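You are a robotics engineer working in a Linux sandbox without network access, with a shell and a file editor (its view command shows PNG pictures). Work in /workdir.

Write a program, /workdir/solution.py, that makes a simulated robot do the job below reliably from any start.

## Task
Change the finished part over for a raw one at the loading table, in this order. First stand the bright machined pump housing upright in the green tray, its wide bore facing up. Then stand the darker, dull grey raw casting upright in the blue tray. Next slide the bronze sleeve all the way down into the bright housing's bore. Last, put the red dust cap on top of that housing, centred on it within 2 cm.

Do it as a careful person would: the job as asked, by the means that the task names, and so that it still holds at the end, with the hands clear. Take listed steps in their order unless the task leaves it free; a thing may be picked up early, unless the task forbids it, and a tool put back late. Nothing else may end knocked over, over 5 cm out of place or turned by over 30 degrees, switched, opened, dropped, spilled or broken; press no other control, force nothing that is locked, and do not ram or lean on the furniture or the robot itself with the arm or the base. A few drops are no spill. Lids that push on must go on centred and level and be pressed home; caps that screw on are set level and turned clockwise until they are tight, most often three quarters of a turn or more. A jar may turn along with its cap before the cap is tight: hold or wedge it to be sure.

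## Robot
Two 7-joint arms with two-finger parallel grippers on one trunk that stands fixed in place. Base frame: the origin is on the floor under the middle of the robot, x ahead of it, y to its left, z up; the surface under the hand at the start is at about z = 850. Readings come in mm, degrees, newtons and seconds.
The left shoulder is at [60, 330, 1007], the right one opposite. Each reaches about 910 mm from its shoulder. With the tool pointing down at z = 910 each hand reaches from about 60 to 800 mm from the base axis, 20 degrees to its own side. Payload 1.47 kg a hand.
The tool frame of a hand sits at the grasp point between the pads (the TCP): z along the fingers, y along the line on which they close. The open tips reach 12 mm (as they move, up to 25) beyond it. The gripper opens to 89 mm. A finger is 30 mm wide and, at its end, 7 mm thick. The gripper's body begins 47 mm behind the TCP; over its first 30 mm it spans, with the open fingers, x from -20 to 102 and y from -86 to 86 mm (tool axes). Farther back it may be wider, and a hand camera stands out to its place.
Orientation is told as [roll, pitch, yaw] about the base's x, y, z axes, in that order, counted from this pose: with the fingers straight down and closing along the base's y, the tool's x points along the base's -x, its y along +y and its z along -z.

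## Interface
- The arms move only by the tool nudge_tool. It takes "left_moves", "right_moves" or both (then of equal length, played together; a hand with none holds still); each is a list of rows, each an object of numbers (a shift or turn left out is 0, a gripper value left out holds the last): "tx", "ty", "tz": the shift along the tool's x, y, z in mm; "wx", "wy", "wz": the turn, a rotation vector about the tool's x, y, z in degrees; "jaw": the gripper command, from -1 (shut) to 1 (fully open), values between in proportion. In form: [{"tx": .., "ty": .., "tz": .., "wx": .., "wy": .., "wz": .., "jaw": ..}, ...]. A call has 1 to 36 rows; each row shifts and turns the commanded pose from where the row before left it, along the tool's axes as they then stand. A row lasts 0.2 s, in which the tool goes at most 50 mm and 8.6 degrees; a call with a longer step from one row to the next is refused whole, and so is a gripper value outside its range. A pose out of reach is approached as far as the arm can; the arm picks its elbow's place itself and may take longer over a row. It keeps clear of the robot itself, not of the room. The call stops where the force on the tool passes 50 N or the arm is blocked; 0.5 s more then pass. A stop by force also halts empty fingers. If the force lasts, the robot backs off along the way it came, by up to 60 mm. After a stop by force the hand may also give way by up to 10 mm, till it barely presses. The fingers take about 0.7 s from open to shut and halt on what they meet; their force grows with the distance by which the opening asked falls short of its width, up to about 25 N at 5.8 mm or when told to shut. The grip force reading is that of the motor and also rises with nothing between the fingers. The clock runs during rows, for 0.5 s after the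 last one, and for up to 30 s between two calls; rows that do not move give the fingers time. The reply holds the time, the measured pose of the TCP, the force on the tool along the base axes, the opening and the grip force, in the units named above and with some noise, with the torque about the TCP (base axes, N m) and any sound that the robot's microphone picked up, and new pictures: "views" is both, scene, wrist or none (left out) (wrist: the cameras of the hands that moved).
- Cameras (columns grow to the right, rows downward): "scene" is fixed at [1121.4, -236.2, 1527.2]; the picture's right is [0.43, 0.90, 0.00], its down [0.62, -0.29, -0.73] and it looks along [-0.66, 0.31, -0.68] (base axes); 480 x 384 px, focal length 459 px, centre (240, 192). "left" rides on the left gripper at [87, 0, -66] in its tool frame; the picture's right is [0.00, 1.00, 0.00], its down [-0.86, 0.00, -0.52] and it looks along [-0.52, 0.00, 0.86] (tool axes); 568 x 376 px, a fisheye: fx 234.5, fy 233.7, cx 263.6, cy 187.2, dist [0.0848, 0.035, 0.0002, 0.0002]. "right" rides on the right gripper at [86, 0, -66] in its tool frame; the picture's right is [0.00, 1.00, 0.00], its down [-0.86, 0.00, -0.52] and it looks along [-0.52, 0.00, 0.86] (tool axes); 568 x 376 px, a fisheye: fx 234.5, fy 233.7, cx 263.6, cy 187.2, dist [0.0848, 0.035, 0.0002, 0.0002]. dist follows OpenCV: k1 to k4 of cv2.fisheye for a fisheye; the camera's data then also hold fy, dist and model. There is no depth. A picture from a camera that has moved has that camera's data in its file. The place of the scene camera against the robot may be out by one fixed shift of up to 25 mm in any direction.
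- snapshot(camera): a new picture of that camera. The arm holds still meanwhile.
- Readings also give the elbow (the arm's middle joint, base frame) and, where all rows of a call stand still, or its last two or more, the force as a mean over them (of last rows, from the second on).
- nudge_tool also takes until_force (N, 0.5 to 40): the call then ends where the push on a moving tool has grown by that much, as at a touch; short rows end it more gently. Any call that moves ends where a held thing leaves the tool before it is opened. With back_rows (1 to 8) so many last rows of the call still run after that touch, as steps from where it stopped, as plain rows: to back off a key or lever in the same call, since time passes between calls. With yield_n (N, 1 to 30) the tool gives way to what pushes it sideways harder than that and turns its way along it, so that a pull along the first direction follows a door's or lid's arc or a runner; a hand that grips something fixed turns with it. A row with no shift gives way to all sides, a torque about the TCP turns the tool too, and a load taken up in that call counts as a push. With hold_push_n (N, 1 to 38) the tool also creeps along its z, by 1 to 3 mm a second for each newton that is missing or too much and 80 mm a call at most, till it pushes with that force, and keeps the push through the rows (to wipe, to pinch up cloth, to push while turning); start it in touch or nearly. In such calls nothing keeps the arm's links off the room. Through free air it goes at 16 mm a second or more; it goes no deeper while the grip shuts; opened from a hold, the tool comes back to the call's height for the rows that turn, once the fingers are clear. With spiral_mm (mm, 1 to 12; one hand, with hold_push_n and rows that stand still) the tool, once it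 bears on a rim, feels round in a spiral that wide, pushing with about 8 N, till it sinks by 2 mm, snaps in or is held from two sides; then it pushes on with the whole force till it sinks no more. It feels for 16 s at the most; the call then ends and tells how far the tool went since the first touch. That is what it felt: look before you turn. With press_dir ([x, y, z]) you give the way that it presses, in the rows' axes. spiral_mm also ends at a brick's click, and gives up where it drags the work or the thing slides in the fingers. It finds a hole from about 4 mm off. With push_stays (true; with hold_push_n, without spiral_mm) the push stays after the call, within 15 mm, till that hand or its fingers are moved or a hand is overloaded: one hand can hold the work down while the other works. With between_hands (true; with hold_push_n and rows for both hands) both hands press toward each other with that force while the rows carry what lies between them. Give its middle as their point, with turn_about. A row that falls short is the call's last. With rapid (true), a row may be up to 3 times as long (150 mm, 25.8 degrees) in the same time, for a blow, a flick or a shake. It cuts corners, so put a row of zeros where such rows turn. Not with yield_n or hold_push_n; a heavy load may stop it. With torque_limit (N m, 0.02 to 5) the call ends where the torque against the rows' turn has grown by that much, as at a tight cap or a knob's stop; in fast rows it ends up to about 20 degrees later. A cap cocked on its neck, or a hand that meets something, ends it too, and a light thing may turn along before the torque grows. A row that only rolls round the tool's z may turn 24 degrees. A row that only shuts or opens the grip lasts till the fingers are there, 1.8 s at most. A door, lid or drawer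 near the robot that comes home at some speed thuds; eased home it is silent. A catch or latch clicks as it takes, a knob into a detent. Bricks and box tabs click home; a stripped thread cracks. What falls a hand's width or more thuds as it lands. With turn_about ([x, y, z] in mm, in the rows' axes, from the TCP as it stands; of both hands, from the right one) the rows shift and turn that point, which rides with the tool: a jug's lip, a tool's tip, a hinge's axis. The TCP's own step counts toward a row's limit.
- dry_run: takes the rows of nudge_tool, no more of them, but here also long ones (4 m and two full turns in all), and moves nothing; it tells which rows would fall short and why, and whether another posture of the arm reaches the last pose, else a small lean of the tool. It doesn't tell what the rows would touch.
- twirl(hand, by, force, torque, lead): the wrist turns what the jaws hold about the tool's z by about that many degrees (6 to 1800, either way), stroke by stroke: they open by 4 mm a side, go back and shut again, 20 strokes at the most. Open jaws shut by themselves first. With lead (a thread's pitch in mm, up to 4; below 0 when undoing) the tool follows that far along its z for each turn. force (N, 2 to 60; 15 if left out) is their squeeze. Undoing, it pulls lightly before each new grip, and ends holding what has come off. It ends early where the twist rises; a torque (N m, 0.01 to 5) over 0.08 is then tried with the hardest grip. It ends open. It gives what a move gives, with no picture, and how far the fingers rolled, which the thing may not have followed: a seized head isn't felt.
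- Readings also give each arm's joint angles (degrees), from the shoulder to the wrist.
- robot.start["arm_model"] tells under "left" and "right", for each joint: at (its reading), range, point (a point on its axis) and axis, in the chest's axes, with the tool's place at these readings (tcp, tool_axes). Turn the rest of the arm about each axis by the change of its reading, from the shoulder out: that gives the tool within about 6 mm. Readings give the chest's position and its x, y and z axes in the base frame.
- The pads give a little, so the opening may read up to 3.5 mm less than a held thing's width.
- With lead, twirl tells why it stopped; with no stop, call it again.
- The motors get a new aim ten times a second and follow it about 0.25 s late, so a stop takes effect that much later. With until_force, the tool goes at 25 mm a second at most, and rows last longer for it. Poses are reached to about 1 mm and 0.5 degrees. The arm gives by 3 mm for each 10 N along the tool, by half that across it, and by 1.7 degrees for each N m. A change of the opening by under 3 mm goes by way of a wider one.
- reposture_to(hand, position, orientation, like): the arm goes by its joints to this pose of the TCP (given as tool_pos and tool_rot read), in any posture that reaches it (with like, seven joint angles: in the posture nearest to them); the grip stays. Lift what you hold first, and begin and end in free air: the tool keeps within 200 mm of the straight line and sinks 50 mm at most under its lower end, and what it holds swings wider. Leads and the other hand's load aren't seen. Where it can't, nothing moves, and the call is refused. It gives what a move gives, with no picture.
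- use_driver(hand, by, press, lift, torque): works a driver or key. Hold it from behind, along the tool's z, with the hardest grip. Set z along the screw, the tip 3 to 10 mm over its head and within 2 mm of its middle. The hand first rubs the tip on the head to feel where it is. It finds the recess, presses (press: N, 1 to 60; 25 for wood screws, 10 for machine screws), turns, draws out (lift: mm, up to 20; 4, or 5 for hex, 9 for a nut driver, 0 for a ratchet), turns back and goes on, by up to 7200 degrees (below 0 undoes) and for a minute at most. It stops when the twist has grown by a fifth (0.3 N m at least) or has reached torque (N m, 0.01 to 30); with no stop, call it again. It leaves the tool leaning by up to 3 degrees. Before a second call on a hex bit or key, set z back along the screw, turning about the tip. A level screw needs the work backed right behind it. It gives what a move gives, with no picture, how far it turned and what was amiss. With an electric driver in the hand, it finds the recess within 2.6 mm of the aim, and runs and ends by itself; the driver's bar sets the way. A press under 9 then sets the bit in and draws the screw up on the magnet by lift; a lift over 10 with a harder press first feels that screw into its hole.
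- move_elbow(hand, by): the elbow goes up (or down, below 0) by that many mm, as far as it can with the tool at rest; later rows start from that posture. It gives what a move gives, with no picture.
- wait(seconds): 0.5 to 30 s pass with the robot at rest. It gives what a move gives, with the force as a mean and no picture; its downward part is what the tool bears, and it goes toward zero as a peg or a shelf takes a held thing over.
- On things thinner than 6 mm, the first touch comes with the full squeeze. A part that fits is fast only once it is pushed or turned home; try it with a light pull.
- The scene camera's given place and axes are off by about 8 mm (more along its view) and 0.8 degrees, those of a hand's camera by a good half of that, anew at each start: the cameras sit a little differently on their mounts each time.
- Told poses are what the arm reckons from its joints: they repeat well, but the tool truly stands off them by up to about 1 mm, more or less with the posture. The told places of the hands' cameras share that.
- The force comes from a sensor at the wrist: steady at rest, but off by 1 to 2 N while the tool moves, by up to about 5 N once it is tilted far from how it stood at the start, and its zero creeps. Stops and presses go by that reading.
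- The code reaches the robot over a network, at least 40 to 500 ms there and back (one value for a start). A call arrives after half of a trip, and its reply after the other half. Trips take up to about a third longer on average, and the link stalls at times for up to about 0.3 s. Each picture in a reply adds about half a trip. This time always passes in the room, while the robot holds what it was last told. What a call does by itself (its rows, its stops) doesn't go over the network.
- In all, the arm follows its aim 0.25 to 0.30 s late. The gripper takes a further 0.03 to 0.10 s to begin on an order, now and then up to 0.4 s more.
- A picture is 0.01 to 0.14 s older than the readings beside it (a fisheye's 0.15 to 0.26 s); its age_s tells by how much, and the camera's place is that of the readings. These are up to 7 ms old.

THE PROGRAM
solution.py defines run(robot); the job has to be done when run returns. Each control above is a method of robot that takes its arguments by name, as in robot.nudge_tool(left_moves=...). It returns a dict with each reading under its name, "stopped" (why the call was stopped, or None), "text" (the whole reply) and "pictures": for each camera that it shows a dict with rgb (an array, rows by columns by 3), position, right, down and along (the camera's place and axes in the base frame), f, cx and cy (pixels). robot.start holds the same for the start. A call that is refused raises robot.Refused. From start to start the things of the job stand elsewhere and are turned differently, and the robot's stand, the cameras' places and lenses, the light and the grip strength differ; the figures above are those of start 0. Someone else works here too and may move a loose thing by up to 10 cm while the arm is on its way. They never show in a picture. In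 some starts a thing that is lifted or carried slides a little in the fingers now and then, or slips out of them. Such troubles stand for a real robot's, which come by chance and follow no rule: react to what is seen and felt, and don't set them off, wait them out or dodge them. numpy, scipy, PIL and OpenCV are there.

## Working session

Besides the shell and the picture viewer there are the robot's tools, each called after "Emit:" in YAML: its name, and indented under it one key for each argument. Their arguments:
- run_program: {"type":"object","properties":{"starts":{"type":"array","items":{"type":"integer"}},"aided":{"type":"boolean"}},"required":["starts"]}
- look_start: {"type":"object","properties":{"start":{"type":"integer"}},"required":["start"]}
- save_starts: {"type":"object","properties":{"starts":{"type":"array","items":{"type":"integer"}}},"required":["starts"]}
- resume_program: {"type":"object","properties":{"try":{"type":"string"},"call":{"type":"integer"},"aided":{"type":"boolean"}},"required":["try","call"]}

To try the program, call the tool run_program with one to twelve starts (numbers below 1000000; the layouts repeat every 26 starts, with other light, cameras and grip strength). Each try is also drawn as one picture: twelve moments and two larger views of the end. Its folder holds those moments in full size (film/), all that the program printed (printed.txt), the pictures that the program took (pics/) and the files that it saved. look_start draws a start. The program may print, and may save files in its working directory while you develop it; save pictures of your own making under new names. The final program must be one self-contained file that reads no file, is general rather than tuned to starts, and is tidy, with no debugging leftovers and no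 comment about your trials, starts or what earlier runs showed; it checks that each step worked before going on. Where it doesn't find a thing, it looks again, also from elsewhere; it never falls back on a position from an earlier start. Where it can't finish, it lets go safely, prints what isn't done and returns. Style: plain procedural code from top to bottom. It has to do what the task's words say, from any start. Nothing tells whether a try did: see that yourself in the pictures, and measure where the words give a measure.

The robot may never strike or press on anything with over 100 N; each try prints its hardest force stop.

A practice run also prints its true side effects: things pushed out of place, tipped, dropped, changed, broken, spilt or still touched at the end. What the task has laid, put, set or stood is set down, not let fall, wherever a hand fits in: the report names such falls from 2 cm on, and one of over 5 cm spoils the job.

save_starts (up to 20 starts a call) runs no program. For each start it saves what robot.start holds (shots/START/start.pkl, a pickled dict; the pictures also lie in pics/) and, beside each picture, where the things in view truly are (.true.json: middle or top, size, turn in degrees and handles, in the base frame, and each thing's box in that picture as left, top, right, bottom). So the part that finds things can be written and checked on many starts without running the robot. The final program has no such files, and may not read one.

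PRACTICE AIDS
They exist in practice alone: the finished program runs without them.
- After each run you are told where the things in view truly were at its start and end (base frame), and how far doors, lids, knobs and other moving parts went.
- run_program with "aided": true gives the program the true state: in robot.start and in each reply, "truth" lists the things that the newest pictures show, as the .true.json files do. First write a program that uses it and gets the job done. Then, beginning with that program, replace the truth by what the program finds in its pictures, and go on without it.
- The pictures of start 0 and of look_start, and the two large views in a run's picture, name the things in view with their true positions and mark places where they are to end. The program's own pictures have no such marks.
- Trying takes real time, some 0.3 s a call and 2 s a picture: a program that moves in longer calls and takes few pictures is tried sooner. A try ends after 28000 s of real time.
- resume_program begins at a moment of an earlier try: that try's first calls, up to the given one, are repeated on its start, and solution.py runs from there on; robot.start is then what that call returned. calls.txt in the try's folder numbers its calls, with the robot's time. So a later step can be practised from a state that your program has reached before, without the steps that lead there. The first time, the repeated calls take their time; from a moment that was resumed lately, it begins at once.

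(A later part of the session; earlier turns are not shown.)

Emit:
run_program:
  starts: [1,3,7,0,6,17,22]
  aided: true

```text
start 1: the program ran to its end; ended at 335 s after 139 calls; force stops 0; side effects: none; picture: runs/024_start1/film.png
truly, at the start (base frame, mm): machined pump housing middle [542.0, -186.0, 898.0], turned -90.0 degrees; green parts tray top [629.0, 110.0, 854.0], turned -90.0 degrees; raw casting middle [556.0, 179.0, 898.0], turned -90.0 degrees; blue parts tray top [585.0, -225.0, 854.0], turned -90.0 degrees; bronze sleeve middle [345.0, -179.0, 877.0], turned 98.0 degrees; dust cap middle [386.0, 206.0, 866.0], turned 82.0 degrees; parts tray middle [585.0, -225.0, 867.0], turned -90.0 degrees; parts tray middle [629.0, 110.0, 867.0], turned -90.0 degrees; sponge middle [380.0, 400.0, 866.0]; left table drawer middle [432.0, 190.0, 726.0], slid to 0.0 (shut 0.0, open 320.0)
truly, at the end (base frame, mm): machined pump housing middle [628.0, 58.0, 898.0], turned -180.0 degrees; raw casting middle [538.0, -174.0, 898.0], turned -15.0 degrees; blue parts tray top [585.0, -225.0, 854.0], turned -90.0 degrees; bronze sleeve middle [629.0, 55.0, 917.0], turned 72.0 degrees; No 1 housing's bore top [629.0, 55.0, 888.0], turned 174.0 degrees; dust cap middle [630.0, 56.0, 960.0], turned 84.0 degrees; chip brush middle [400.0, 550.0, 859.0], turned -90.0 degrees; sponge middle [380.0, 400.0, 866.0]; tool holder middle [330.0, -905.0, 937.0], turned -90.0 degrees; right table drawer middle [432.0, -460.0, 726.0], slid to 0.0 (shut 0.0, open 320.0); hex key middle [649.0, -500.0, 852.0], turned -78.0 degrees; tool holder rack middle [435.0, -905.0, 881.0], turned 0.0 degrees
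truly, parts that move: left table drawer slides from 0 (shut) to 320 (open) mm: 0 at the start, 0 to 0 on the way, 0 at the end; right table drawer slides from 0 (shut) to 320 (open) mm: 0 at the start, 0 to 0 on the way, 0 at the end
Done.

start 3: the program ran to its end; ended at 782 s after 272 calls; force stops 0; side effects: dust cap tipped; sleeve on the floor; picture: runs/024_start3/film.png
truly, at the start (base frame, mm): machined pump housing middle [562.0, -186.0, 898.0], turned -90.0 degrees; green parts tray top [649.0, 110.0, 854.0], turned -90.0 degrees; raw casting middle [576.0, 179.0, 898.0], turned -90.0 degrees; blue parts tray top [605.0, -225.0, 854.0], turned -90.0 degrees; bronze sleeve middle [424.0, -141.0, 877.0], turned -90.0 degrees; dust cap middle [437.0, 143.0, 866.0], turned 165.0 degrees; parts tray middle [649.0, 110.0, 867.0], turned -90.0 degrees; parts tray middle [605.0, -225.0, 867.0], turned -90.0 degrees; sponge middle [480.0, 400.0, 866.0]
truly, at the end (base frame, mm): machined pump housing middle [589.0, 39.0, 898.0], turned -106.0 degrees; green parts tray top [653.0, 111.0, 854.0], turned -90.0 degrees; raw casting middle [636.0, -261.0, 898.0], turned -48.0 degrees; blue parts tray top [605.0, -225.0, 854.0], turned -90.0 degrees; bronze sleeve middle [220.0, 195.0, 27.0], turned -111.0 degrees; No 1 housing's bore top [592.0, 39.0, 888.0], turned -112.0 degrees; dust cap middle [439.0, 172.0, 866.0], turned 179.0 degrees; chip brush middle [500.0, 550.0, 859.0], turned -90.0 degrees; sponge middle [480.0, 400.0, 866.0]
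truly, parts that move: right table drawer slides from 0 (shut) to 320 (open) mm: 0 at the start, 0 to 0 on the way, 0 at the end; left table drawer slides from 0 (shut) to 320 (open) mm: 0 at the start, 0 to 0 on the way, -0 at the end
The casting did not get there: stopped in row 17 (left hand): the held thing left the tool; the commanded pose is now the measured one
Not done: the sleeve in the bore; the cap on the housing

start 7: the program ran to its end; ended at 382 s after 151 calls; force stops 0; side effects: none; picture: runs/024_start7/film.png
truly, at the start (base frame, mm): machined pump housing middle [494.0, -128.0, 898.0], turned -90.0 degrees; green parts tray top [580.0, 168.0, 854.0], turned -90.0 degrees; raw casting middle [507.0, 237.0, 898.0], turned -90.0 degrees; bronze sleeve middle [332.0, -134.0, 877.0], turned -21.0 degrees; dust cap middle [335.0, 117.0, 866.0], turned 74.0 degrees; sponge middle [380.0, 350.0, 866.0]; parts tray middle [537.0, -167.0, 867.0], turned -90.0 degrees; parts tray middle [580.0, 168.0, 867.0], turned -90.0 degrees; left table drawer middle [432.0, 140.0, 726.0], slid to 0.0 (shut 0.0, open 320.0); chip brush middle [400.0, 500.0, 859.0], turned -90.0 degrees
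truly, at the end (base frame, mm): machined pump housing middle [628.0, 117.0, 898.0], turned -91.0 degrees; green parts tray top [580.0, 168.0, 854.0], turned -90.0 degrees; raw casting middle [503.0, -133.0, 898.0], turned -90.0 degrees; blue parts tray top [537.0, -167.0, 854.0], turned -90.0 degrees; bronze sleeve middle [631.0, 118.0, 917.0], turned 19.0 degrees; No 1 housing's bore top [631.0, 118.0, 888.0], turned -97.0 degrees; dust cap middle [631.0, 119.0, 960.0], turned 149.0 degrees; chip brush middle [400.0, 500.0, 859.0], turned -90.0 degrees; sponge middle [380.0, 350.0, 866.0]; pin gauge middle [615.0, -568.0, 893.0], turned -90.0 degrees; pin gauge middle [615.0, -600.0, 893.0], turned -90.0 degrees; pin gauge middle [615.0, -632.0, 893.0], turned -90.0 degrees; pin gauge middle [615.0, -664.0, 893.0], turned -90.0 degrees; hex key middle [600.0, -442.0, 852.0], turned -78.0 degrees; pin gauge middle [615.0, -696.0, 893.0], turned -90.0 degrees; pin gauge block middle [615.0, -632.0, 865.0], turned -90.0 degrees
truly, parts that move: left table drawer slides from 0 (shut) to 320 (open) mm: 0 at the start, 0 to 0 on the way, 0 at the end
Done.

start 0: the program ran to its end; ended at 367 s after 140 calls; force stops 0; side effects: none; picture: runs/024_start0/film.png
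truly, at the start (base frame, mm): machined pump housing middle [544.0, -71.0, 898.0], turned -90.0 degrees; green parts tray top [630.0, 225.0, 854.0], turned -90.0 degrees; raw casting middle [557.0, 294.0, 898.0], turned -90.0 degrees; blue parts tray top [587.0, -110.0, 854.0], turned -90.0 degrees; bronze sleeve middle [381.0, -125.0, 877.0], turned 87.0 degrees; No 1 housing's bore top [547.0, -70.0, 888.0], turned -96.0 degrees; dust cap middle [376.0, 195.0, 866.0], turned -178.0 degrees; sponge middle [430.0, 400.0, 866.0]; parts tray middle [587.0, -110.0, 867.0], turned -90.0 degrees; parts tray middle [630.0, 225.0, 867.0], turned -90.0 degrees; left table drawer middle [482.0, 190.0, 726.0], slid to 0.0 (shut 0.0, open 320.0)
truly, at the end (base frame, mm): machined pump housing middle [677.0, 171.0, 898.0], turned -76.0 degrees; green parts tray top [631.0, 225.0, 854.0], turned -90.0 degrees; raw casting middle [556.0, -74.0, 898.0], turned -91.0 degrees; blue parts tray top [587.0, -110.0, 854.0], turned -90.0 degrees; bronze sleeve middle [679.0, 172.0, 917.0], turned 86.0 degrees; No 1 housing's bore top [679.0, 172.0, 888.0], turned -82.0 degrees; dust cap middle [679.0, 172.0, 960.0], turned -180.0 degrees; chip brush middle [450.0, 550.0, 859.0], turned -90.0 degrees; sponge middle [430.0, 400.0, 866.0]; pin gauge middle [665.0, -575.0, 893.0], turned -90.0 degrees; pin gauge middle [665.0, -543.0, 893.0], turned -90.0 degrees; pin gauge middle [665.0, -511.0, 893.0], turned -90.0 degrees; right table drawer middle [482.0, -460.0, 726.0], slid to 0.0 (shut 0.0, open 320.0)
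truly, parts that move: left table drawer slides from 0 (shut) to 320 (open) mm: 0 at the start, 0 to 0 on the way, 0 at the end; right table drawer slides from 0 (shut) to 320 (open) mm: 0 at the start, 0 to 0 on the way, 0 at the end
Done.

start 6: the program ran to its end; ended at 978 s after 341 calls; force stops 0; side effects: dust cap on the floor; picture: runs/024_start6/film.png
truly, at the start (base frame, mm): machined pump housing middle [578.0, -186.0, 898.0], turned -90.0 degrees; green parts tray top [665.0, 110.0, 854.0], turned -90.0 degrees; raw casting middle [592.0, 179.0, 898.0], turned -90.0 degrees; blue parts tray top [621.0, -225.0, 854.0], turned -90.0 degrees; bronze sleeve middle [374.0, -149.0, 877.0], turned -99.0 degrees; dust cap middle [456.0, 52.0, 866.0], turned 104.0 degrees; parts tray middle [621.0, -225.0, 867.0], turned -90.0 degrees
truly, at the end (base frame, mm): machined pump housing middle [603.0, 39.0, 898.0], turned -120.0 degrees; green parts tray top [665.0, 110.0, 854.0], turned -90.0 degrees; raw casting middle [561.0, -156.0, 898.0], turned -14.0 degrees; blue parts tray top [621.0, -225.0, 854.0], turned -90.0 degrees; bronze sleeve middle [606.0, 39.0, 917.0], turned -168.0 degrees; No 1 housing's bore top [606.0, 39.0, 888.0], turned -126.0 degrees; dust cap middle [100.0, -313.0, 16.0], turned -178.0 degrees; chip brush middle [450.0, 550.0, 859.0], turned -90.0 degrees; sponge middle [430.0, 400.0, 866.0]; tool holder middle [380.0, -905.0, 937.0], turned -90.0 degrees; right table drawer middle [482.0, -460.0, 726.0], slid to 0.0 (shut 0.0, open 320.0)
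truly, parts that move: right table drawer slides from 0 (shut) to 320 (open) mm: 0 at the start, 0 to 0 on the way, 0 at the end; left table drawer slides from 0 (shut) to 320 (open) mm: 0 at the start, 0 to 0 on the way, 0 at the end
Not done: the cap on the housing

start 17: the program ran to its end; ended at 381 s after 155 calls; force stops 0; side effects: none; picture: runs/024_start17/film.png
truly, at the start (base frame, mm): machined pump housing middle [594.0, 12.0, 898.0], turned -90.0 degrees; green parts tray top [680.0, 308.0, 854.0], turned -90.0 degrees; raw casting middle [607.0, 377.0, 898.0], turned -90.0 degrees; blue parts tray top [637.0, -27.0, 854.0], turned -90.0 degrees; bronze sleeve middle [430.0, 74.0, 877.0], turned 90.0 degrees; dust cap middle [430.0, 271.0, 866.0], turned -104.0 degrees; sponge middle [480.0, 450.0, 866.0]; parts tray middle [637.0, -27.0, 867.0], turned -90.0 degrees
truly, at the end (base frame, mm): machined pump housing middle [695.0, 254.0, 898.0], turned -61.0 degrees; raw casting middle [605.0, 27.0, 898.0], turned -91.0 degrees; blue parts tray top [637.0, -27.0, 854.0], turned -90.0 degrees; bronze sleeve middle [697.0, 256.0, 917.0], turned 92.0 degrees; No 1 housing's bore top [697.0, 256.0, 888.0], turned -67.0 degrees; dust cap middle [697.0, 256.0, 960.0], turned -179.0 degrees; sponge middle [480.0, 450.0, 866.0]; chip brush middle [500.0, 600.0, 859.0], turned -90.0 degrees; tool holder rack middle [535.0, -855.0, 881.0], turned 0.0 degrees
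truly, parts that move: left table drawer slides from 0 (shut) to 320 (open) mm: 0 at the start, 0 to 0 on the way, 0 at the end
Done.

start 22: the program ran to its end; ended at 588 s after 212 calls; force stops 0; side effects: dust cap on the floor; picture: runs/024_start22/film.png
truly, at the start (base frame, mm): machined pump housing middle [594.0, -38.0, 898.0], turned -90.0 degrees; green parts tray top [680.0, 258.0, 854.0], turned -90.0 degrees; raw casting middle [607.0, 327.0, 898.0], turned -90.0 degrees; bronze sleeve middle [433.0, 37.0, 877.0], turned -13.0 degrees; dust cap middle [430.0, 258.0, 866.0], turned 112.0 degrees; sponge middle [480.0, 400.0, 866.0]; parts tray middle [637.0, -77.0, 867.0], turned -90.0 degrees
truly, at the end (base frame, mm): machined pump housing middle [679.0, 209.0, 898.0], turned -146.0 degrees; green parts tray top [680.0, 258.0, 854.0], turned -90.0 degrees; raw casting middle [588.0, -25.0, 898.0], turned -91.0 degrees; blue parts tray top [637.0, -77.0, 854.0], turned -90.0 degrees; bronze sleeve middle [458.0, 156.0, 887.0], turned -87.0 degrees; No 1 housing's bore top [682.0, 207.0, 888.0], turned -152.0 degrees; dust cap middle [245.0, 741.0, 16.0], turned -32.0 degrees; chip brush middle [500.0, 550.0, 859.0], turned -90.0 degrees; sponge middle [480.0, 400.0, 866.0]; tool holder middle [430.0, -905.0, 937.0], turned -90.0 degrees
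truly, parts that move: left table drawer slides from 0 (shut) to 320 (open) mm: 0 at the start, 0 to 0 on the way, -0 at the end
The housing did not get there: stopped in row 9 (left hand): the held thing left the tool; the commanded pose is now the measured one
Not done: the sleeve in the bore; the cap on the housing
```

```bash
cd /workdir/dev; wc -l p_*.py; cat build.sh final.sh; cat p_head.py p_move.py
```

```text
   19 p_collect.py
   57 p_fall.py
  177 p_find.py
   76 p_head.py
   34 p_log.py
  165 p_move.py
  187 p_plan.py
  371 p_see.py
  370 p_task.py
 1456 total
#!/bin/bash
cd /workdir/dev
cat p_head.py p_see.py p_move.py p_find.py p_plan.py p_task.py ${1:-} p_log.py > ../solution.py
python -m py_compile ../solution.py
#!/bin/bash
cd /workdir/dev
cat p_head.py p_see.py p_move.py p_find.py p_plan.py p_task.py | grep -v -E '^\s*DBG(IMG)?\(' > ../solution.py
python -m py_compile ../solution.py && wc -l ../solution.py
"""Change the finished pump housing over for a raw casting, then fit its sleeve and dust cap.

Lengths are in mm, angles in degrees, forces in N, all in the base frame unless said otherwise.
A hand's attitude is (heading, lean, roll): the heading is where the tool's x axis (the camera's
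side) points, the lean tips the fingers toward that side, and the roll is about that axis.
"""
import cv2
import numpy as np
from scipy.optimize import least_squares
from scipy.spatial.transform import Rotation

TABLE = 850.0
TRAY_FLOOR = TABLE + 4
TRAY_RIM = TABLE + 35
TRAY_HALF = np.array([142.5, 150.0])
TRAY_WALL = 8.0

# rim: height of the round face that is looked for; circles: radii of its edges;
# spread: radius that holds the whole thing, bosses included.
THINGS = {
    'housing': dict(rim=88.0, height=88.0, circles=(37.1, 47.5), spread=65.0, jaw=50.0, width=14.0),
    'casting': dict(rim=88.0, height=88.0, circles=(33.9, 47.4), spread=65.0, jaw=50.0, width=17.0),
    'sleeve': dict(rim=54.0, height=54.0, circles=(32.7, 37.0), spread=37.0, jaw=89.0, width=74.0),
    'cap': dict(rim=13.7, height=32.0, circles=(44.0,), spread=44.0, jaw=50.0, width=6.0),
}
TWIN = {'housing': 'casting', 'casting': 'housing'}
LUGS = np.array([35.0, 120.0, 208.0, 240.0, 305.0])
# Bearings round a housing or casting at which no boss is in the outer finger's way, with a
# cost for the narrow gaps.
WALLS = ((51.0, 0.0), (321.0, 0.0), (132.0, 15.0), (232.0, 20.0))
WORK_MIDDLE = np.array([560.0, 0.0])
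WORK_HALF = 520.0

LOOKOUTS = (((520, -130), 0), ((520, 130), 0), ((430, -300), 60), ((430, 300), -60),
            ((700, -100), 0), ((700, 200), 0), ((380, -20), -90), ((380, 20), 90))
CARRY_GAP = 22.0
ENTRY_TILT = 10.0
ATTEMPTS = 7

SHOULDER = {'left': np.array([60.0, 330.0, 1007.0]), 'right': np.array([60.0, -330.0, 1007.0])}
OTHER = {'left': 'right', 'right': 'left'}
CAMERA = np.array([86.3, 0.0, -65.7])
SIGHT = np.array([-0.45, 0.0, 0.893])
UP = np.array([0.0, 0.0, 1.0])


def wrap(angle):
    return (angle + 180.0) % 360.0 - 180.0


def unit(angle):
    angle = np.radians(angle)
    return np.stack([np.cos(angle), np.sin(angle), np.zeros_like(angle)], -1)


def bearing(vector):
    return np.degrees(np.arctan2(vector[1], vector[0]))


def flat(vector):
    return float(np.hypot(vector[0], vector[1]))


def at_height(point, z):
    return np.array([point[0], point[1], z], float)


def turned(rotation_vector):
    return Rotation.from_rotvec(rotation_vector, degrees=True).as_matrix()


def upright_frame(axis):
    """The smallest turn that brings the vertical onto this axis."""
    across = np.cross(UP, axis)
    sine = np.linalg.norm(across)
    return turned(across / max(sine, 1e-9) * np.degrees(np.arctan2(sine, axis[2])))


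# ---------------------------------------------------------------- arms

def axes_of(attitude):
    heading, lean, roll = attitude
    return Rotation.from_euler('ZYX', [heading, -lean, roll], degrees=True).as_matrix() @ np.diag([1.0, -1, -1])


def attitude_of(axes):
    heading, pitch, roll = Rotation.from_matrix(axes @ np.diag([1.0, -1, -1])).as_euler('ZYX', degrees=True)
    return np.array([heading, -pitch, roll])


def reading(cell, hand, name):
    return np.array(cell['reply'][hand + '_' + name], float)


def pose_in(reply, hand):
    turn = Rotation.from_euler('xyz', reply[hand + '_tool_rot'], degrees=True).as_matrix()
    return np.array(reply[hand + '_tool_pos'], float), turn @ np.diag([-1.0, 1, -1])


def tool(cell, hand):
    """The TCP and the tool's axes as last read."""
    return pose_in(cell['reply'], hand)


def outward(hand, point):
    """Bearing of a point from a shoulder: the heading at which the wrist is in mid travel."""
    return bearing(point - SHOULDER[hand])


def heading_for(hand, tcp, axes):
    """The heading counted so that a turn between two poses keeps the wrist off its stops."""
    return outward(hand, tcp) + wrap(bearing(axes[:, 0]) - outward(hand, tcp))


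def reach_to_spare(hand, tcp, axes):
    """How far a pose lies inside the arm's easy range; below 0 it is out of it."""
    along = axes[:, 2]
    flange = tcp - 247.0 * along - SHOULDER[hand]
    offset = flange - (flange @ along) * along
    stretch = np.linalg.norm(flange - 76.0 * offset / np.linalg.norm(offset))
    twist = abs(wrap(bearing(axes[:, 0]) - bearing(flange)))
    return min(643.0 - stretch, stretch - 200.0, 4 * (150.0 - twist))


def nudge(cell, hand, rows, **options):
    """Play rows of any number; gives why they were stopped, or None."""
    for first in range(0, len(rows), 36):
        cell['reply'] = cell['robot'].nudge_tool(**{hand + '_moves': rows[first:first + 36]}, **options)
        if cell['reply']['stopped']:
            return cell['reply']['stopped']
    return None


def row_of(axes, shift=np.zeros(3), turn=np.zeros(3)):
    """The row that makes a shift and a turn, both given in the base frame, for a tool with these axes."""
    return dict(zip(('tx', 'ty', 'tz', 'wx', 'wy', 'wz'), map(float, [*(axes.T @ shift), *(axes.T @ turn)])))


def move(cell, hand, poses, pace=40.0, jaw=None, **options):
    """Go through (tcp, axes) poses at pace mm a row, with a soft start and end."""
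    knots = []
    for tcp, axes in [tool(cell, hand)] + list(poses):
        knots.append([*tcp, heading_for(hand, tcp, axes), *attitude_of(axes)[1:]])
    knots = np.array(knots)
    legs = np.diff(knots, axis=0)
    durations = np.maximum(np.linalg.norm(legs[:, :3], axis=1) / pace, np.abs(legs[:, 3:]).sum(1) / 8.0)
    times = np.append(0.0, np.cumsum(durations + 1e-6))
    speeds = np.ones(int(np.ceil(times[-1])))
    if len(speeds) > 2 and 'until_force' not in options:
        speeds = np.concatenate([[0.3, 0.7], speeds[2:], [0.7, 0.3]])
    ticks = np.append(0.0, np.cumsum(speeds)) * times[-1] / speeds.sum()
    track = np.array([np.interp(ticks, times, column) for column in knots.T]).T
    rows = []
    for here, there in zip(track, track[1:]):
        axes = axes_of(here[3:])
        turn = Rotation.from_matrix(axes_of(there[3:]) @ axes.T).as_rotvec(degrees=True)
        rows.append(row_of(axes, (there - here)[:3], turn))
    if jaw is not None:
        rows[0]['jaw'] = jaw_for(jaw)
    return nudge(cell, hand, rows, **options)


def jaw_for(opening):
    return float(np.clip(opening / 44.5 - 1.0, -1.0, 1.0))


def set_jaw(cell, hand, opening):
    """Open or shut the fingers; gives the opening at which they came to rest."""
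    nudge(cell, hand, [{'jaw': jaw_for(opening)}, {'tz': 0.0}])
    return float(reading(cell, hand, 'opening'))


def tip_drop(axes, opening):
    """How far the lowest corner of the fingertips is below the TCP."""
    return -tip_reach(opening) * axes[2, 2] + 15 * abs(axes[2, 0]) + (opening / 2 + 7) * abs(axes[2, 1])


def top_of(name, thing):
    return thing['centre'][2] - THINGS[name]['rim'] + THINGS[name]['height'] + 48 * flat(thing['axis'])


def clear_height(cell):
    """Height of the TCP at which the fingers pass over everything on the table."""
    return 42.0 + max([TRAY_FLOOR + THINGS['housing']['height']]
                      + [top_of(name, thing) for name, thing in cell['things'].items()])


def travel(cell, hand, tcp, axes, jaw=None):
    """Take an empty hand to a pose by way of a height that clears everything on the table."""
    park(cell, OTHER[hand])
    go_over(cell, hand, tcp, axes, jaw)


def go_over(cell, hand, tcp, axes, jaw=None):
    now, now_axes = tool(cell, hand)
    clear = clear_height(cell)
    poses = [(at_height(now, max(now[2], clear)), now_axes), (at_height(tcp, max(tcp[2], clear)), axes), (tcp, axes)]
    stopped = move(cell, hand, poses, jaw=jaw)
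    if stopped:
        print('%s arm: %s' % (hand, stopped))
        move(cell, hand, [(tool(cell, hand)[0] + 30 * UP, tool(cell, hand)[1])])


def park(cell, hand):
    """Put a hand beside its shoulder, off the table and out of the other's way."""
    side = np.sign(SHOULDER[hand][1])
    tcp = at_height(SHOULDER[hand] + 330 * unit(45.0 * side), TABLE + 270)
    if np.linalg.norm(tool(cell, hand)[0] - tcp) > 40:
        go_over(cell, hand, tcp, axes_of([45.0 * side, 0, 0]))


def view_in(cell, reply, hand):
    """A hand camera's picture in a reply, with all that is needed to measure in it."""
    picture = reply['pictures'][hand]
    tcp, axes = pose_in(reply, hand)
    image = white_balanced(picture['rgb'])
    view = dict(hand=hand, image=image, smooth=cv2.GaussianBlur(image, (0, 0), 0.7),
                dist=list(picture['dist']), centre=np.array([picture['cx'], picture['cy']]),
                focal=np.array([picture['f'], picture['fy']]),
                told=(tcp + axes @ CAMERA, np.array([picture[k] for k in ('right', 'down', 'along')]).T))
    view = mounted(view, cell['mount'].get(hand, np.zeros(6)))
    view['free'] = free_pixels(view, tcp, axes, reply[hand + '_opening'])
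    return view


def look(cell, hand):
    nudge(cell, hand, [{'tz': 0.0}], views='wrist')
    return view_in(cell, cell['reply'], hand)


def look_at(cell, hand, target, distance, swing=0.0, leans=(25, 15, 33, 0, 42), aside=0.0):
    """A view of the target from about that distance, or None where the arm cannot get there."""
    for lean in leans:
        axes = axes_of([outward(hand, target) + swing, lean, 0])
        tcp = target - axes @ (CAMERA + distance * SIGHT + [0, aside, 0])
        sight = axes @ SIGHT
        tcp += sight * max(clear_height(cell) - tcp[2], 0.0) / sight[2]
        if reach_to_spare(hand, tcp, axes) > 5:
            travel(cell, hand, tcp, axes, jaw=89.0)
            return look(cell, hand)
    return None
```

```bash
cd /workdir/dev; cat p_task.py
```

```text
# ---------------------------------------------------------------- handling

def rise(cell, hand, by, pace=25.0):
    tcp, axes = tool(cell, hand)
    return move(cell, hand, [(tcp + by * UP, axes)], pace)


def let_go(cell, hand, opening):
    """Open the fingers and lift them clear."""
    set_jaw(cell, hand, opening)
    rise(cell, hand, max(clear_height(cell) - tool(cell, hand)[0][2], 5.0))


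def still_held(cell, held):
    """Tells whether a thing is still in the fingers, and notes where it has slid in them."""
    view = look(cell, held['hand'])
    if reading(cell, held['hand'], 'opening') < THINGS[held['name']]['width'] - 4.5:
        return False
    tcp, axes = tool(cell, held['hand'])
    centre, axis = tcp + axes @ held['centre'], axes @ held['axis']
    fits = [fit_face([view], face_outline(held['name']), centre - slide * axis, axis, (3, 3, 4))
            for slide in (0, 3, 6, 9, 12, 16, 20)]
    face = max(fits, key=lambda fit: fit['share'])
    DBG('held', held['name'], np.array([f['share'] * 10 for f in fits]), 'moved', face['centre'] - centre, 'tilt', np.degrees(face['axis'][:2]), 'at', face['centre'])
    if face['share'] > 0.45 and (np.linalg.norm(face['centre'] - centre) > 3 or flat(face['axis'] - axis) > 0.05):
        held.update(centre=axes.T @ (face['centre'] - tcp), axis=axes.T @ face['axis'])
    return True


def pick_up(cell, plan):
    """Take a thing as planned and lift it a little; gives how it is held, or None."""
    name, hand, axes = plan['name'], plan['hand'], plan['axes']
    opening, before = THINGS[name]['jaw'], cell['things'][name]
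    axis = before['axis']
    over = THINGS[name]['height'] - THINGS[name]['rim'] + 12 + tip_reach(opening) + 15 * abs(axes[:, 0] @ axis)
    back = 80 * UP if lies(before) else (over - (plan['tcp'] - before['centre']) @ axis) * axis
    travel(cell, hand, plan['tcp'] + back, axes, jaw=opening)
    view = look(cell, hand)
    face = fit_face([view], face_outline(name), best_rings(view, name, before['centre'], 20.0, 1.0, axis)[0][1], axis)
    moved = face['centre'] - before['centre']
    DBG('hover', name, moved, '%.2f' % face['share'])
    if face['share'] < 0.45 or np.linalg.norm(moved) > 8:
        return None
    moved -= (moved @ axis) * axis
    centre, tcp = before['centre'] + moved, plan['tcp'] + moved
    if move(cell, hand, [(tcp + back, axes), (tcp, axes)], pace=4.0, until_force=7.0):
        move(cell, hand, [(tcp + back, axes)], pace=10.0)
        let_go(cell, hand, opening)
        return None
    tcp, axes = tool(cell, hand)
    lined_up = upright_frame(axis) @ plan['upright']
    held = dict(plan, centre=lined_up.T @ (centre - tcp), axis=lined_up.T @ axis)
    if name == 'sleeve':
        held['centre'][1] = 0.0
    width = set_jaw(cell, hand, 0.0)
    if not -4.5 < width - THINGS[name]['width'] < (22 if name in TWIN else 3):
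        let_go(cell, hand, opening)
        return None
    gripped = held['centre']
    if rise(cell, hand, 15.0, pace=5.0) or not still_held(cell, held):
        let_go(cell, hand, opening)
        return None
    if np.linalg.norm(held['centre'] - gripped) > 6:
        DBG('regrip')
        move(cell, hand, [(tcp, axes)], pace=2.5, until_force=2.0)
        let_go(cell, hand, opening)
        return None
    return held


def carry(cell, held, goal, end_axes):
    """Bring a held thing over the goal; tells whether it is still in the fingers."""
    poses = carry_path(cell, held, goal, end_axes)
    stopped = move(cell, held['hand'], poses, pace=22.0)
    if not stopped and still_held(cell, held):
        return True
    print('The %s did not get there: %s' % (held['name'], stopped))
    tcp, axes = tool(cell, held['hand'])
    cell['things'][held['name']].update(centre=tcp + axes @ held['centre'], axis=UP)
    let_go(cell, held['hand'], THINGS[held['name']]['jaw'])
    return False


def pose_for(held, goal):
    """The pose, near the planned one, at which a held thing stands as planned with its face at the goal."""
    axes = turned(np.degrees(np.cross(held['end_axes'] @ held['axis'], held['end_axis']))) @ held['end_axes']
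    return goal - axes @ held['centre'], axes


def lower(cell, held, goal, force=4.0):
    """Lower a held thing toward a goal till it bears; gives how far above the goal it stopped."""
    hand = held['hand']
    tcp, axes = pose_for(held, goal)
    move(cell, hand, [(at_height(tcp, tool(cell, hand)[0][2]), axes)], pace=20.0)
    move(cell, hand, [(tcp - 10 * UP, axes)], pace=2.5, until_force=force)
    return tool(cell, hand)[0][2] - tcp[2]


def put_back(cell, held):
    """Stand a held thing where it was taken from."""
    name = held['name']
    held = dict(held, end_axes=held['axes'], end_axis=held['axes'] @ held['upright'].T @ UP)
    rise(cell, held['hand'], 15.0, pace=5.0)
    if carry(cell, held, held['origin'], held['end_axes']):
        lower(cell, held, held['origin'])
        let_go(cell, held['hand'], THINGS[name]['jaw'])


def transfer(cell, plan):
    """Take a thing to the planned spot and set it down, or back where something is in the way."""
    name = plan['name']
    held = pick_up(cell, plan)
    if held is None or not carry(cell, held, plan['goal'], plan['end_axes']):
        return
    short = lower(cell, held, plan['goal'])
    DBG('lowered', name, 'short %.1f' % short)
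    if short > 20:
        put_back(cell, held)
        return
    let_go(cell, held['hand'], THINGS[name]['jaw'])
    cell['things'][name].update(centre=plan['spot'], axis=UP)


def bring_to_housing(cell, name):
    """Fetch the sleeve or the cap and hold it beside the housing's top; gives how it is held, or None."""
    if not locate(cell, name):
        return None
    above = THINGS[name]['rim'] * UP
    plan = plan_for(cell, name, [(0.0, cell['things']['housing']['centre'] + above)], 'housing')
    if plan is None or plan['halfway']:
        if plan:
            transfer(cell, plan)
        return None
    held = pick_up(cell, plan)
    back = 70 * unit(bearing(plan['end_axes'][:, 0]))
    if held is None or not carry(cell, held, plan['spot'] - back, plan['end_axes']):
        return None
    view = view_in(cell, cell['reply'], held['hand'])
    if not any(notice(cell, view, 'housing', plan['spot'], half, 0.2) for half in (30.0, 110.0)):
        put_back(cell, held)
        locate(cell, 'housing')
        return None
    return held


# ---------------------------------------------------------------- the sleeve

def bear_down(cell, held, force, rows=(), rest=3, **options):
    """Push along a held thing's axis with this force while the rows play."""
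    nudge(cell, held['hand'], list(rows) + [{'tz': 0.0}] * rest, hold_push_n=force,
          press_dir=[-float(part) for part in held['axis']], **options)


def measure_on_face(cell, held):
    """Rest the sleeve on the housing, a little toward the camera, and measure both in one picture.

    The camera's errors are then the same for both. Gives the bore's centre and, in the tool's
    axes, the middle of the sleeve's foot; None where the picture does not show them.
    """
    hand, housing = held['hand'], cell['things']['housing']
    heading = bearing(held['end_axes'][:, 0])
    if abs(lower(cell, held, housing['centre'] + 4 * unit(heading) + 54 * UP, force=1.5)) > 8:
        return None
    bear_down(cell, held, 2.5, views='wrist')
    view = view_in(cell, cell['reply'], hand)
    tcp, axes = tool(cell, hand)
    foot = at_height(tcp + axes @ (held['centre'] - 54 * held['axis']), housing['centre'][2])
    flange = heading + np.arange(-100.0, 101.0, 2.0)
    flange = flange[np.abs(wrap(flange[:, None] - LUGS - housing['turn'])).min(1) > 9]
    in_sight = np.degrees(np.arccos(37.0 / max(flat(view['position'] - foot), 42.0))) - 8
    edge = heading + np.arange(-in_sight, in_sight, 2.0)
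    bore, foot = (fit_face([view], (np.full(len(arc), radius), np.zeros(len(arc)), arc), centre, play=(50, 0.01, 0.01))
                  for arc, radius, centre in ((flange, 47.6, housing['centre']), (edge, 36.9, foot)))
    DBG('on face', 'H', bore['centre'], bore['radii'], '%.2f' % bore['share'], 'S', axes.T @ (foot['centre'] - tcp), foot['radii'], '%.2f' % foot['share'], 'expected', held['centre'] - 54 * held['axis'])
    if min(bore['share'], foot['share']) < 0.6:
        return None
    return bore['centre'], axes.T @ (foot['centre'] - tcp)


def foot_at(cell, held, foot):
    tcp, axes = tool(cell, held['hand'])
    return tcp + axes @ foot


def dip_into_bore(cell, held, bore, foot):
    """Dip the tilted sleeve's low edge into the bore, draw it against the wall and straighten it.

    The fit is closer than the arm can aim; this way the bore's own edge centres the sleeve.
    Gives the force with which that edge pushed it while it was tilted.
    """
    hand, level = held['hand'], pose_for(held, bore)[1]
    ahead = unit(bearing(level[:, 0]))
    tilt = max((ENTRY_TILT * ahead, -ENTRY_TILT * ahead),
               key=lambda tilt: reach_to_spare(hand, bore - turned(tilt) @ level @ foot, turned(tilt) @ level))
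    axes, low = turned(tilt) @ level, np.cross(tilt, UP) / ENTRY_TILT
    dipped = bore - axes @ foot - 3.0 * low + UP
    rise(cell, hand, 9.0, pace=3.0)
    move(cell, hand, [(dipped + 9 * UP, axes)], pace=3.0)
    nudge(cell, hand, [{'tz': 0.0}] * 3)
    free = reading(cell, hand, 'contact_force')
    move(cell, hand, [(dipped, axes)], pace=3.0)
    DBG('dip', (foot_at(cell, held, foot) - bore) @ np.array([ahead, low, UP]).T)
    bear_down(cell, held, 2.5, [{'tz': 0.0}] * 3 + [row_of(axes, 0.95 * low)] * 4)
    push = reading(cell, hand, 'contact_force') - free
    DBG('wall', (foot_at(cell, held, foot) - bore) @ np.array([ahead, low, UP]).T, 'F', push @ np.array([ahead, low, UP]).T)
    bear_down(cell, held, 4.0, [row_of(axes, turn=-tilt / 10)] * 10, turn_about=[float(part) for part in foot])
    bear_down(cell, held, 5.0)
    DBG('straight', (foot_at(cell, held, foot) - bore) @ np.array([ahead, low, UP]).T, 'F', (reading(cell, hand, 'contact_force') - free) @ np.array([ahead, low, UP]).T)
    return push


def start_in_bore(cell, held):
    """Get the sleeve's foot into the bore; gives the bore's centre and the foot, or None."""
    ahead, correction = unit(bearing(held['end_axes'][:, 0])), np.zeros(3)
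    for _ in range(4):
        measured = measure_on_face(cell, held)
        if measured is None:
            return None
        bore, foot = measured
        push = dip_into_bore(cell, held, bore + correction, foot)
        if foot_at(cell, held, foot)[2] < bore[2] - 2.0:
            return measured
        correction += np.clip(0.25 * push @ ahead, -0.6, 0.6) * ahead
        rise(cell, held['hand'], 12.0, pace=3.0)
        if not still_held(cell, held):
            return None
    return None


def slide_down(cell, held, bore, foot):
    """Push the started sleeve on till the fingertips meet the housing, rocking it where it binds; then let go."""
    hand = held['hand']
    axes = tool(cell, hand)[1]
    ahead = unit(bearing(axes[:, 0]))
    rocks = [angle * axis for axis in (np.cross(UP, ahead), ahead) * 2 for angle in (1.5, -3.0, 1.5)]
    rock = np.zeros(3)
    for _ in range(len(rocks) + 4):
        before = tool(cell, hand)[0][2]
        bear_down(cell, held, 8.0, [row_of(axes, turn=rock / 3)] * 3, rest=5, turn_about=[float(part) for part in foot])
        tcp = tool(cell, hand)[0]
        DBG('slid', rock, foot_at(cell, held, foot) - bore, 'F', reading(cell, hand, 'contact_force'))
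        binds = before - tcp[2] < 2.5
        if tcp[2] - tip_drop(axes, THINGS['sleeve']['width']) < bore[2] + 4 or (binds and not rocks):
            break
        rock = rocks.pop(0) if binds else np.zeros(3)
    cell['things']['sleeve'].update(centre=foot_at(cell, held, foot) + 54 * UP, axis=UP)
    nudge(cell, hand, [row_of(axes, 3.0 * UP)])
    let_go(cell, hand, THINGS['sleeve']['jaw'])


def on_housing(cell, name, rises):
    """Look at the housing from above for the sleeve or the cap at about these heights over its face."""
    centre = cell['things']['housing']['centre']
    view = look_at(cell, nearer_hand(centre), centre + rises[0] * UP, 170.0)
    if view is None:
        return None
    faces = []
    for height in rises:
        score, found = best_rings(view, name, centre + height * UP, 30.0, 1.0)[0]
        if score > 0.3:
            faces.append(fit_face([view], face_outline(name), found, play=(50, 8, 1.0)))
    face = max(faces, key=lambda face: face['share'], default=None)
    DBG('on housing', name, face and (face['centre'] - centre, np.degrees(face['axis'][:2]), face['share']))
    return face if face and face['share'] > 0.45 else None


def press_home(cell, held):
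    """Press on the sleeve's rim with both fingertips till it is felt to be down; tells whether it is."""
    hand = held['hand']
    for swing in (0.0, 90.0, -90.0, 180.0, 0.0):
        face = on_housing(cell, 'sleeve', (0, 10, 20, 30, 40, 50))
        if face is None and locate(cell, 'housing'):
            face = on_housing(cell, 'sleeve', (0, 10, 20))
        if face is None:
            return False
        cell['things']['sleeve'] = dict(centre=face['centre'], axis=UP, turn=0.0)
        centre = at_height(face['centre'], cell['things']['housing']['centre'][2])
        axes = turned(swing * UP) @ held['end_axes']
        tcp = at_height(centre - tip_reach(60.0) * axes[:, 2], centre[2] + tip_drop(axes, 60.0))
        if reach_to_spare(hand, tcp, axes) < 3:
            continue
        travel(cell, hand, at_height(tcp, clear_height(cell)), axes, jaw=60.0)
        move(cell, hand, [(tcp - 4 * UP, axes)], pace=4.0, until_force=10.0)
        proud = tool(cell, hand)[0][2] - tcp[2]
        DBG('pressed home %.1f' % proud)
        rise(cell, hand, 20.0)
        if -2.5 < proud < 4.5:
            cell['things']['sleeve']['centre'] = centre + proud * UP
            return True
    return False


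# ---------------------------------------------------------------- the job

def stands_in(cell, name, colour):
    """Tells whether a part stands upright on the floor of a tray."""
    thing = cell['things'][name]
    return (beyond_tray(cell['trays'][colour], thing['centre']) < -TRAY_WALL - 45 and flat(thing['axis']) < 0.05
            and thing['centre'][2] < TRAY_FLOOR + THINGS[name]['rim'] + 4)


def stand_in_tray(cell, name, colour):
    """Stand a part upright in a tray, by way of the table where one hand cannot do it alone."""
    for _ in range(ATTEMPTS):
        if not (locate_tray(cell, colour) and locate(cell, name)):
            return False
        if stands_in(cell, name, colour):
            return True
        plan = plan_for(cell, name, tray_spots(cell, name, colour))
        if plan is None:
            return False
        transfer(cell, plan)
    return False


def fit_sleeve(cell):
    """Slide the sleeve all the way down into the housing's bore."""
    for _ in range(ATTEMPTS):
        if 'housing' not in cell['things']:
            return False
        held = bring_to_housing(cell, 'sleeve')
        if held is None:
            continue
        started = start_in_bore(cell, held)
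        if started is None:
            put_back(cell, held)
            continue
        slide_down(cell, held, *started)
        if press_home(cell, held):
            return True
    return False


def fit_cap(cell):
    """Set the cap on the middle of the housing."""
    for _ in range(ATTEMPTS):
        if 'housing' not in cell['things']:
            return False
        held = bring_to_housing(cell, 'cap')
        if held is None:
            continue
        goal = cell['things']['housing']['centre'] + (THINGS['cap']['rim'] + 2) * UP
        short = lower(cell, held, goal, force=3.0)
        DBG('cap short %.1f' % short)
        if short < -8:
            put_back(cell, held)
            continue
        cell['things']['cap'].update(centre=goal, axis=UP)
        let_go(cell, held['hand'], THINGS['cap']['jaw'])
        face = on_housing(cell, 'cap', (15, 8, 22))
        if face and np.linalg.norm(face['centre'] - goal) < 10:
            return True
    return False


def run(robot):
    cell = dict(robot=robot, reply=robot.start, mount={}, things={}, trays={})
    steps = [('the housing in the green tray', stand_in_tray, ('housing', 'green')),
             ('the casting in the blue tray', stand_in_tray, ('casting', 'blue')),
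             ('the sleeve in the bore', fit_sleeve, ()),
             ('the cap on the housing', fit_cap, ())]
    for hand in ('right', 'left'):
        calibrate(cell, hand)
    while steps and steps[0][1](cell, *steps[0][2]):
        steps.pop(0)
    for hand in SHOULDER:
        park(cell, hand)
    print('Not done: ' + '; '.join(step[0] for step in steps) if steps else 'Done.')
```

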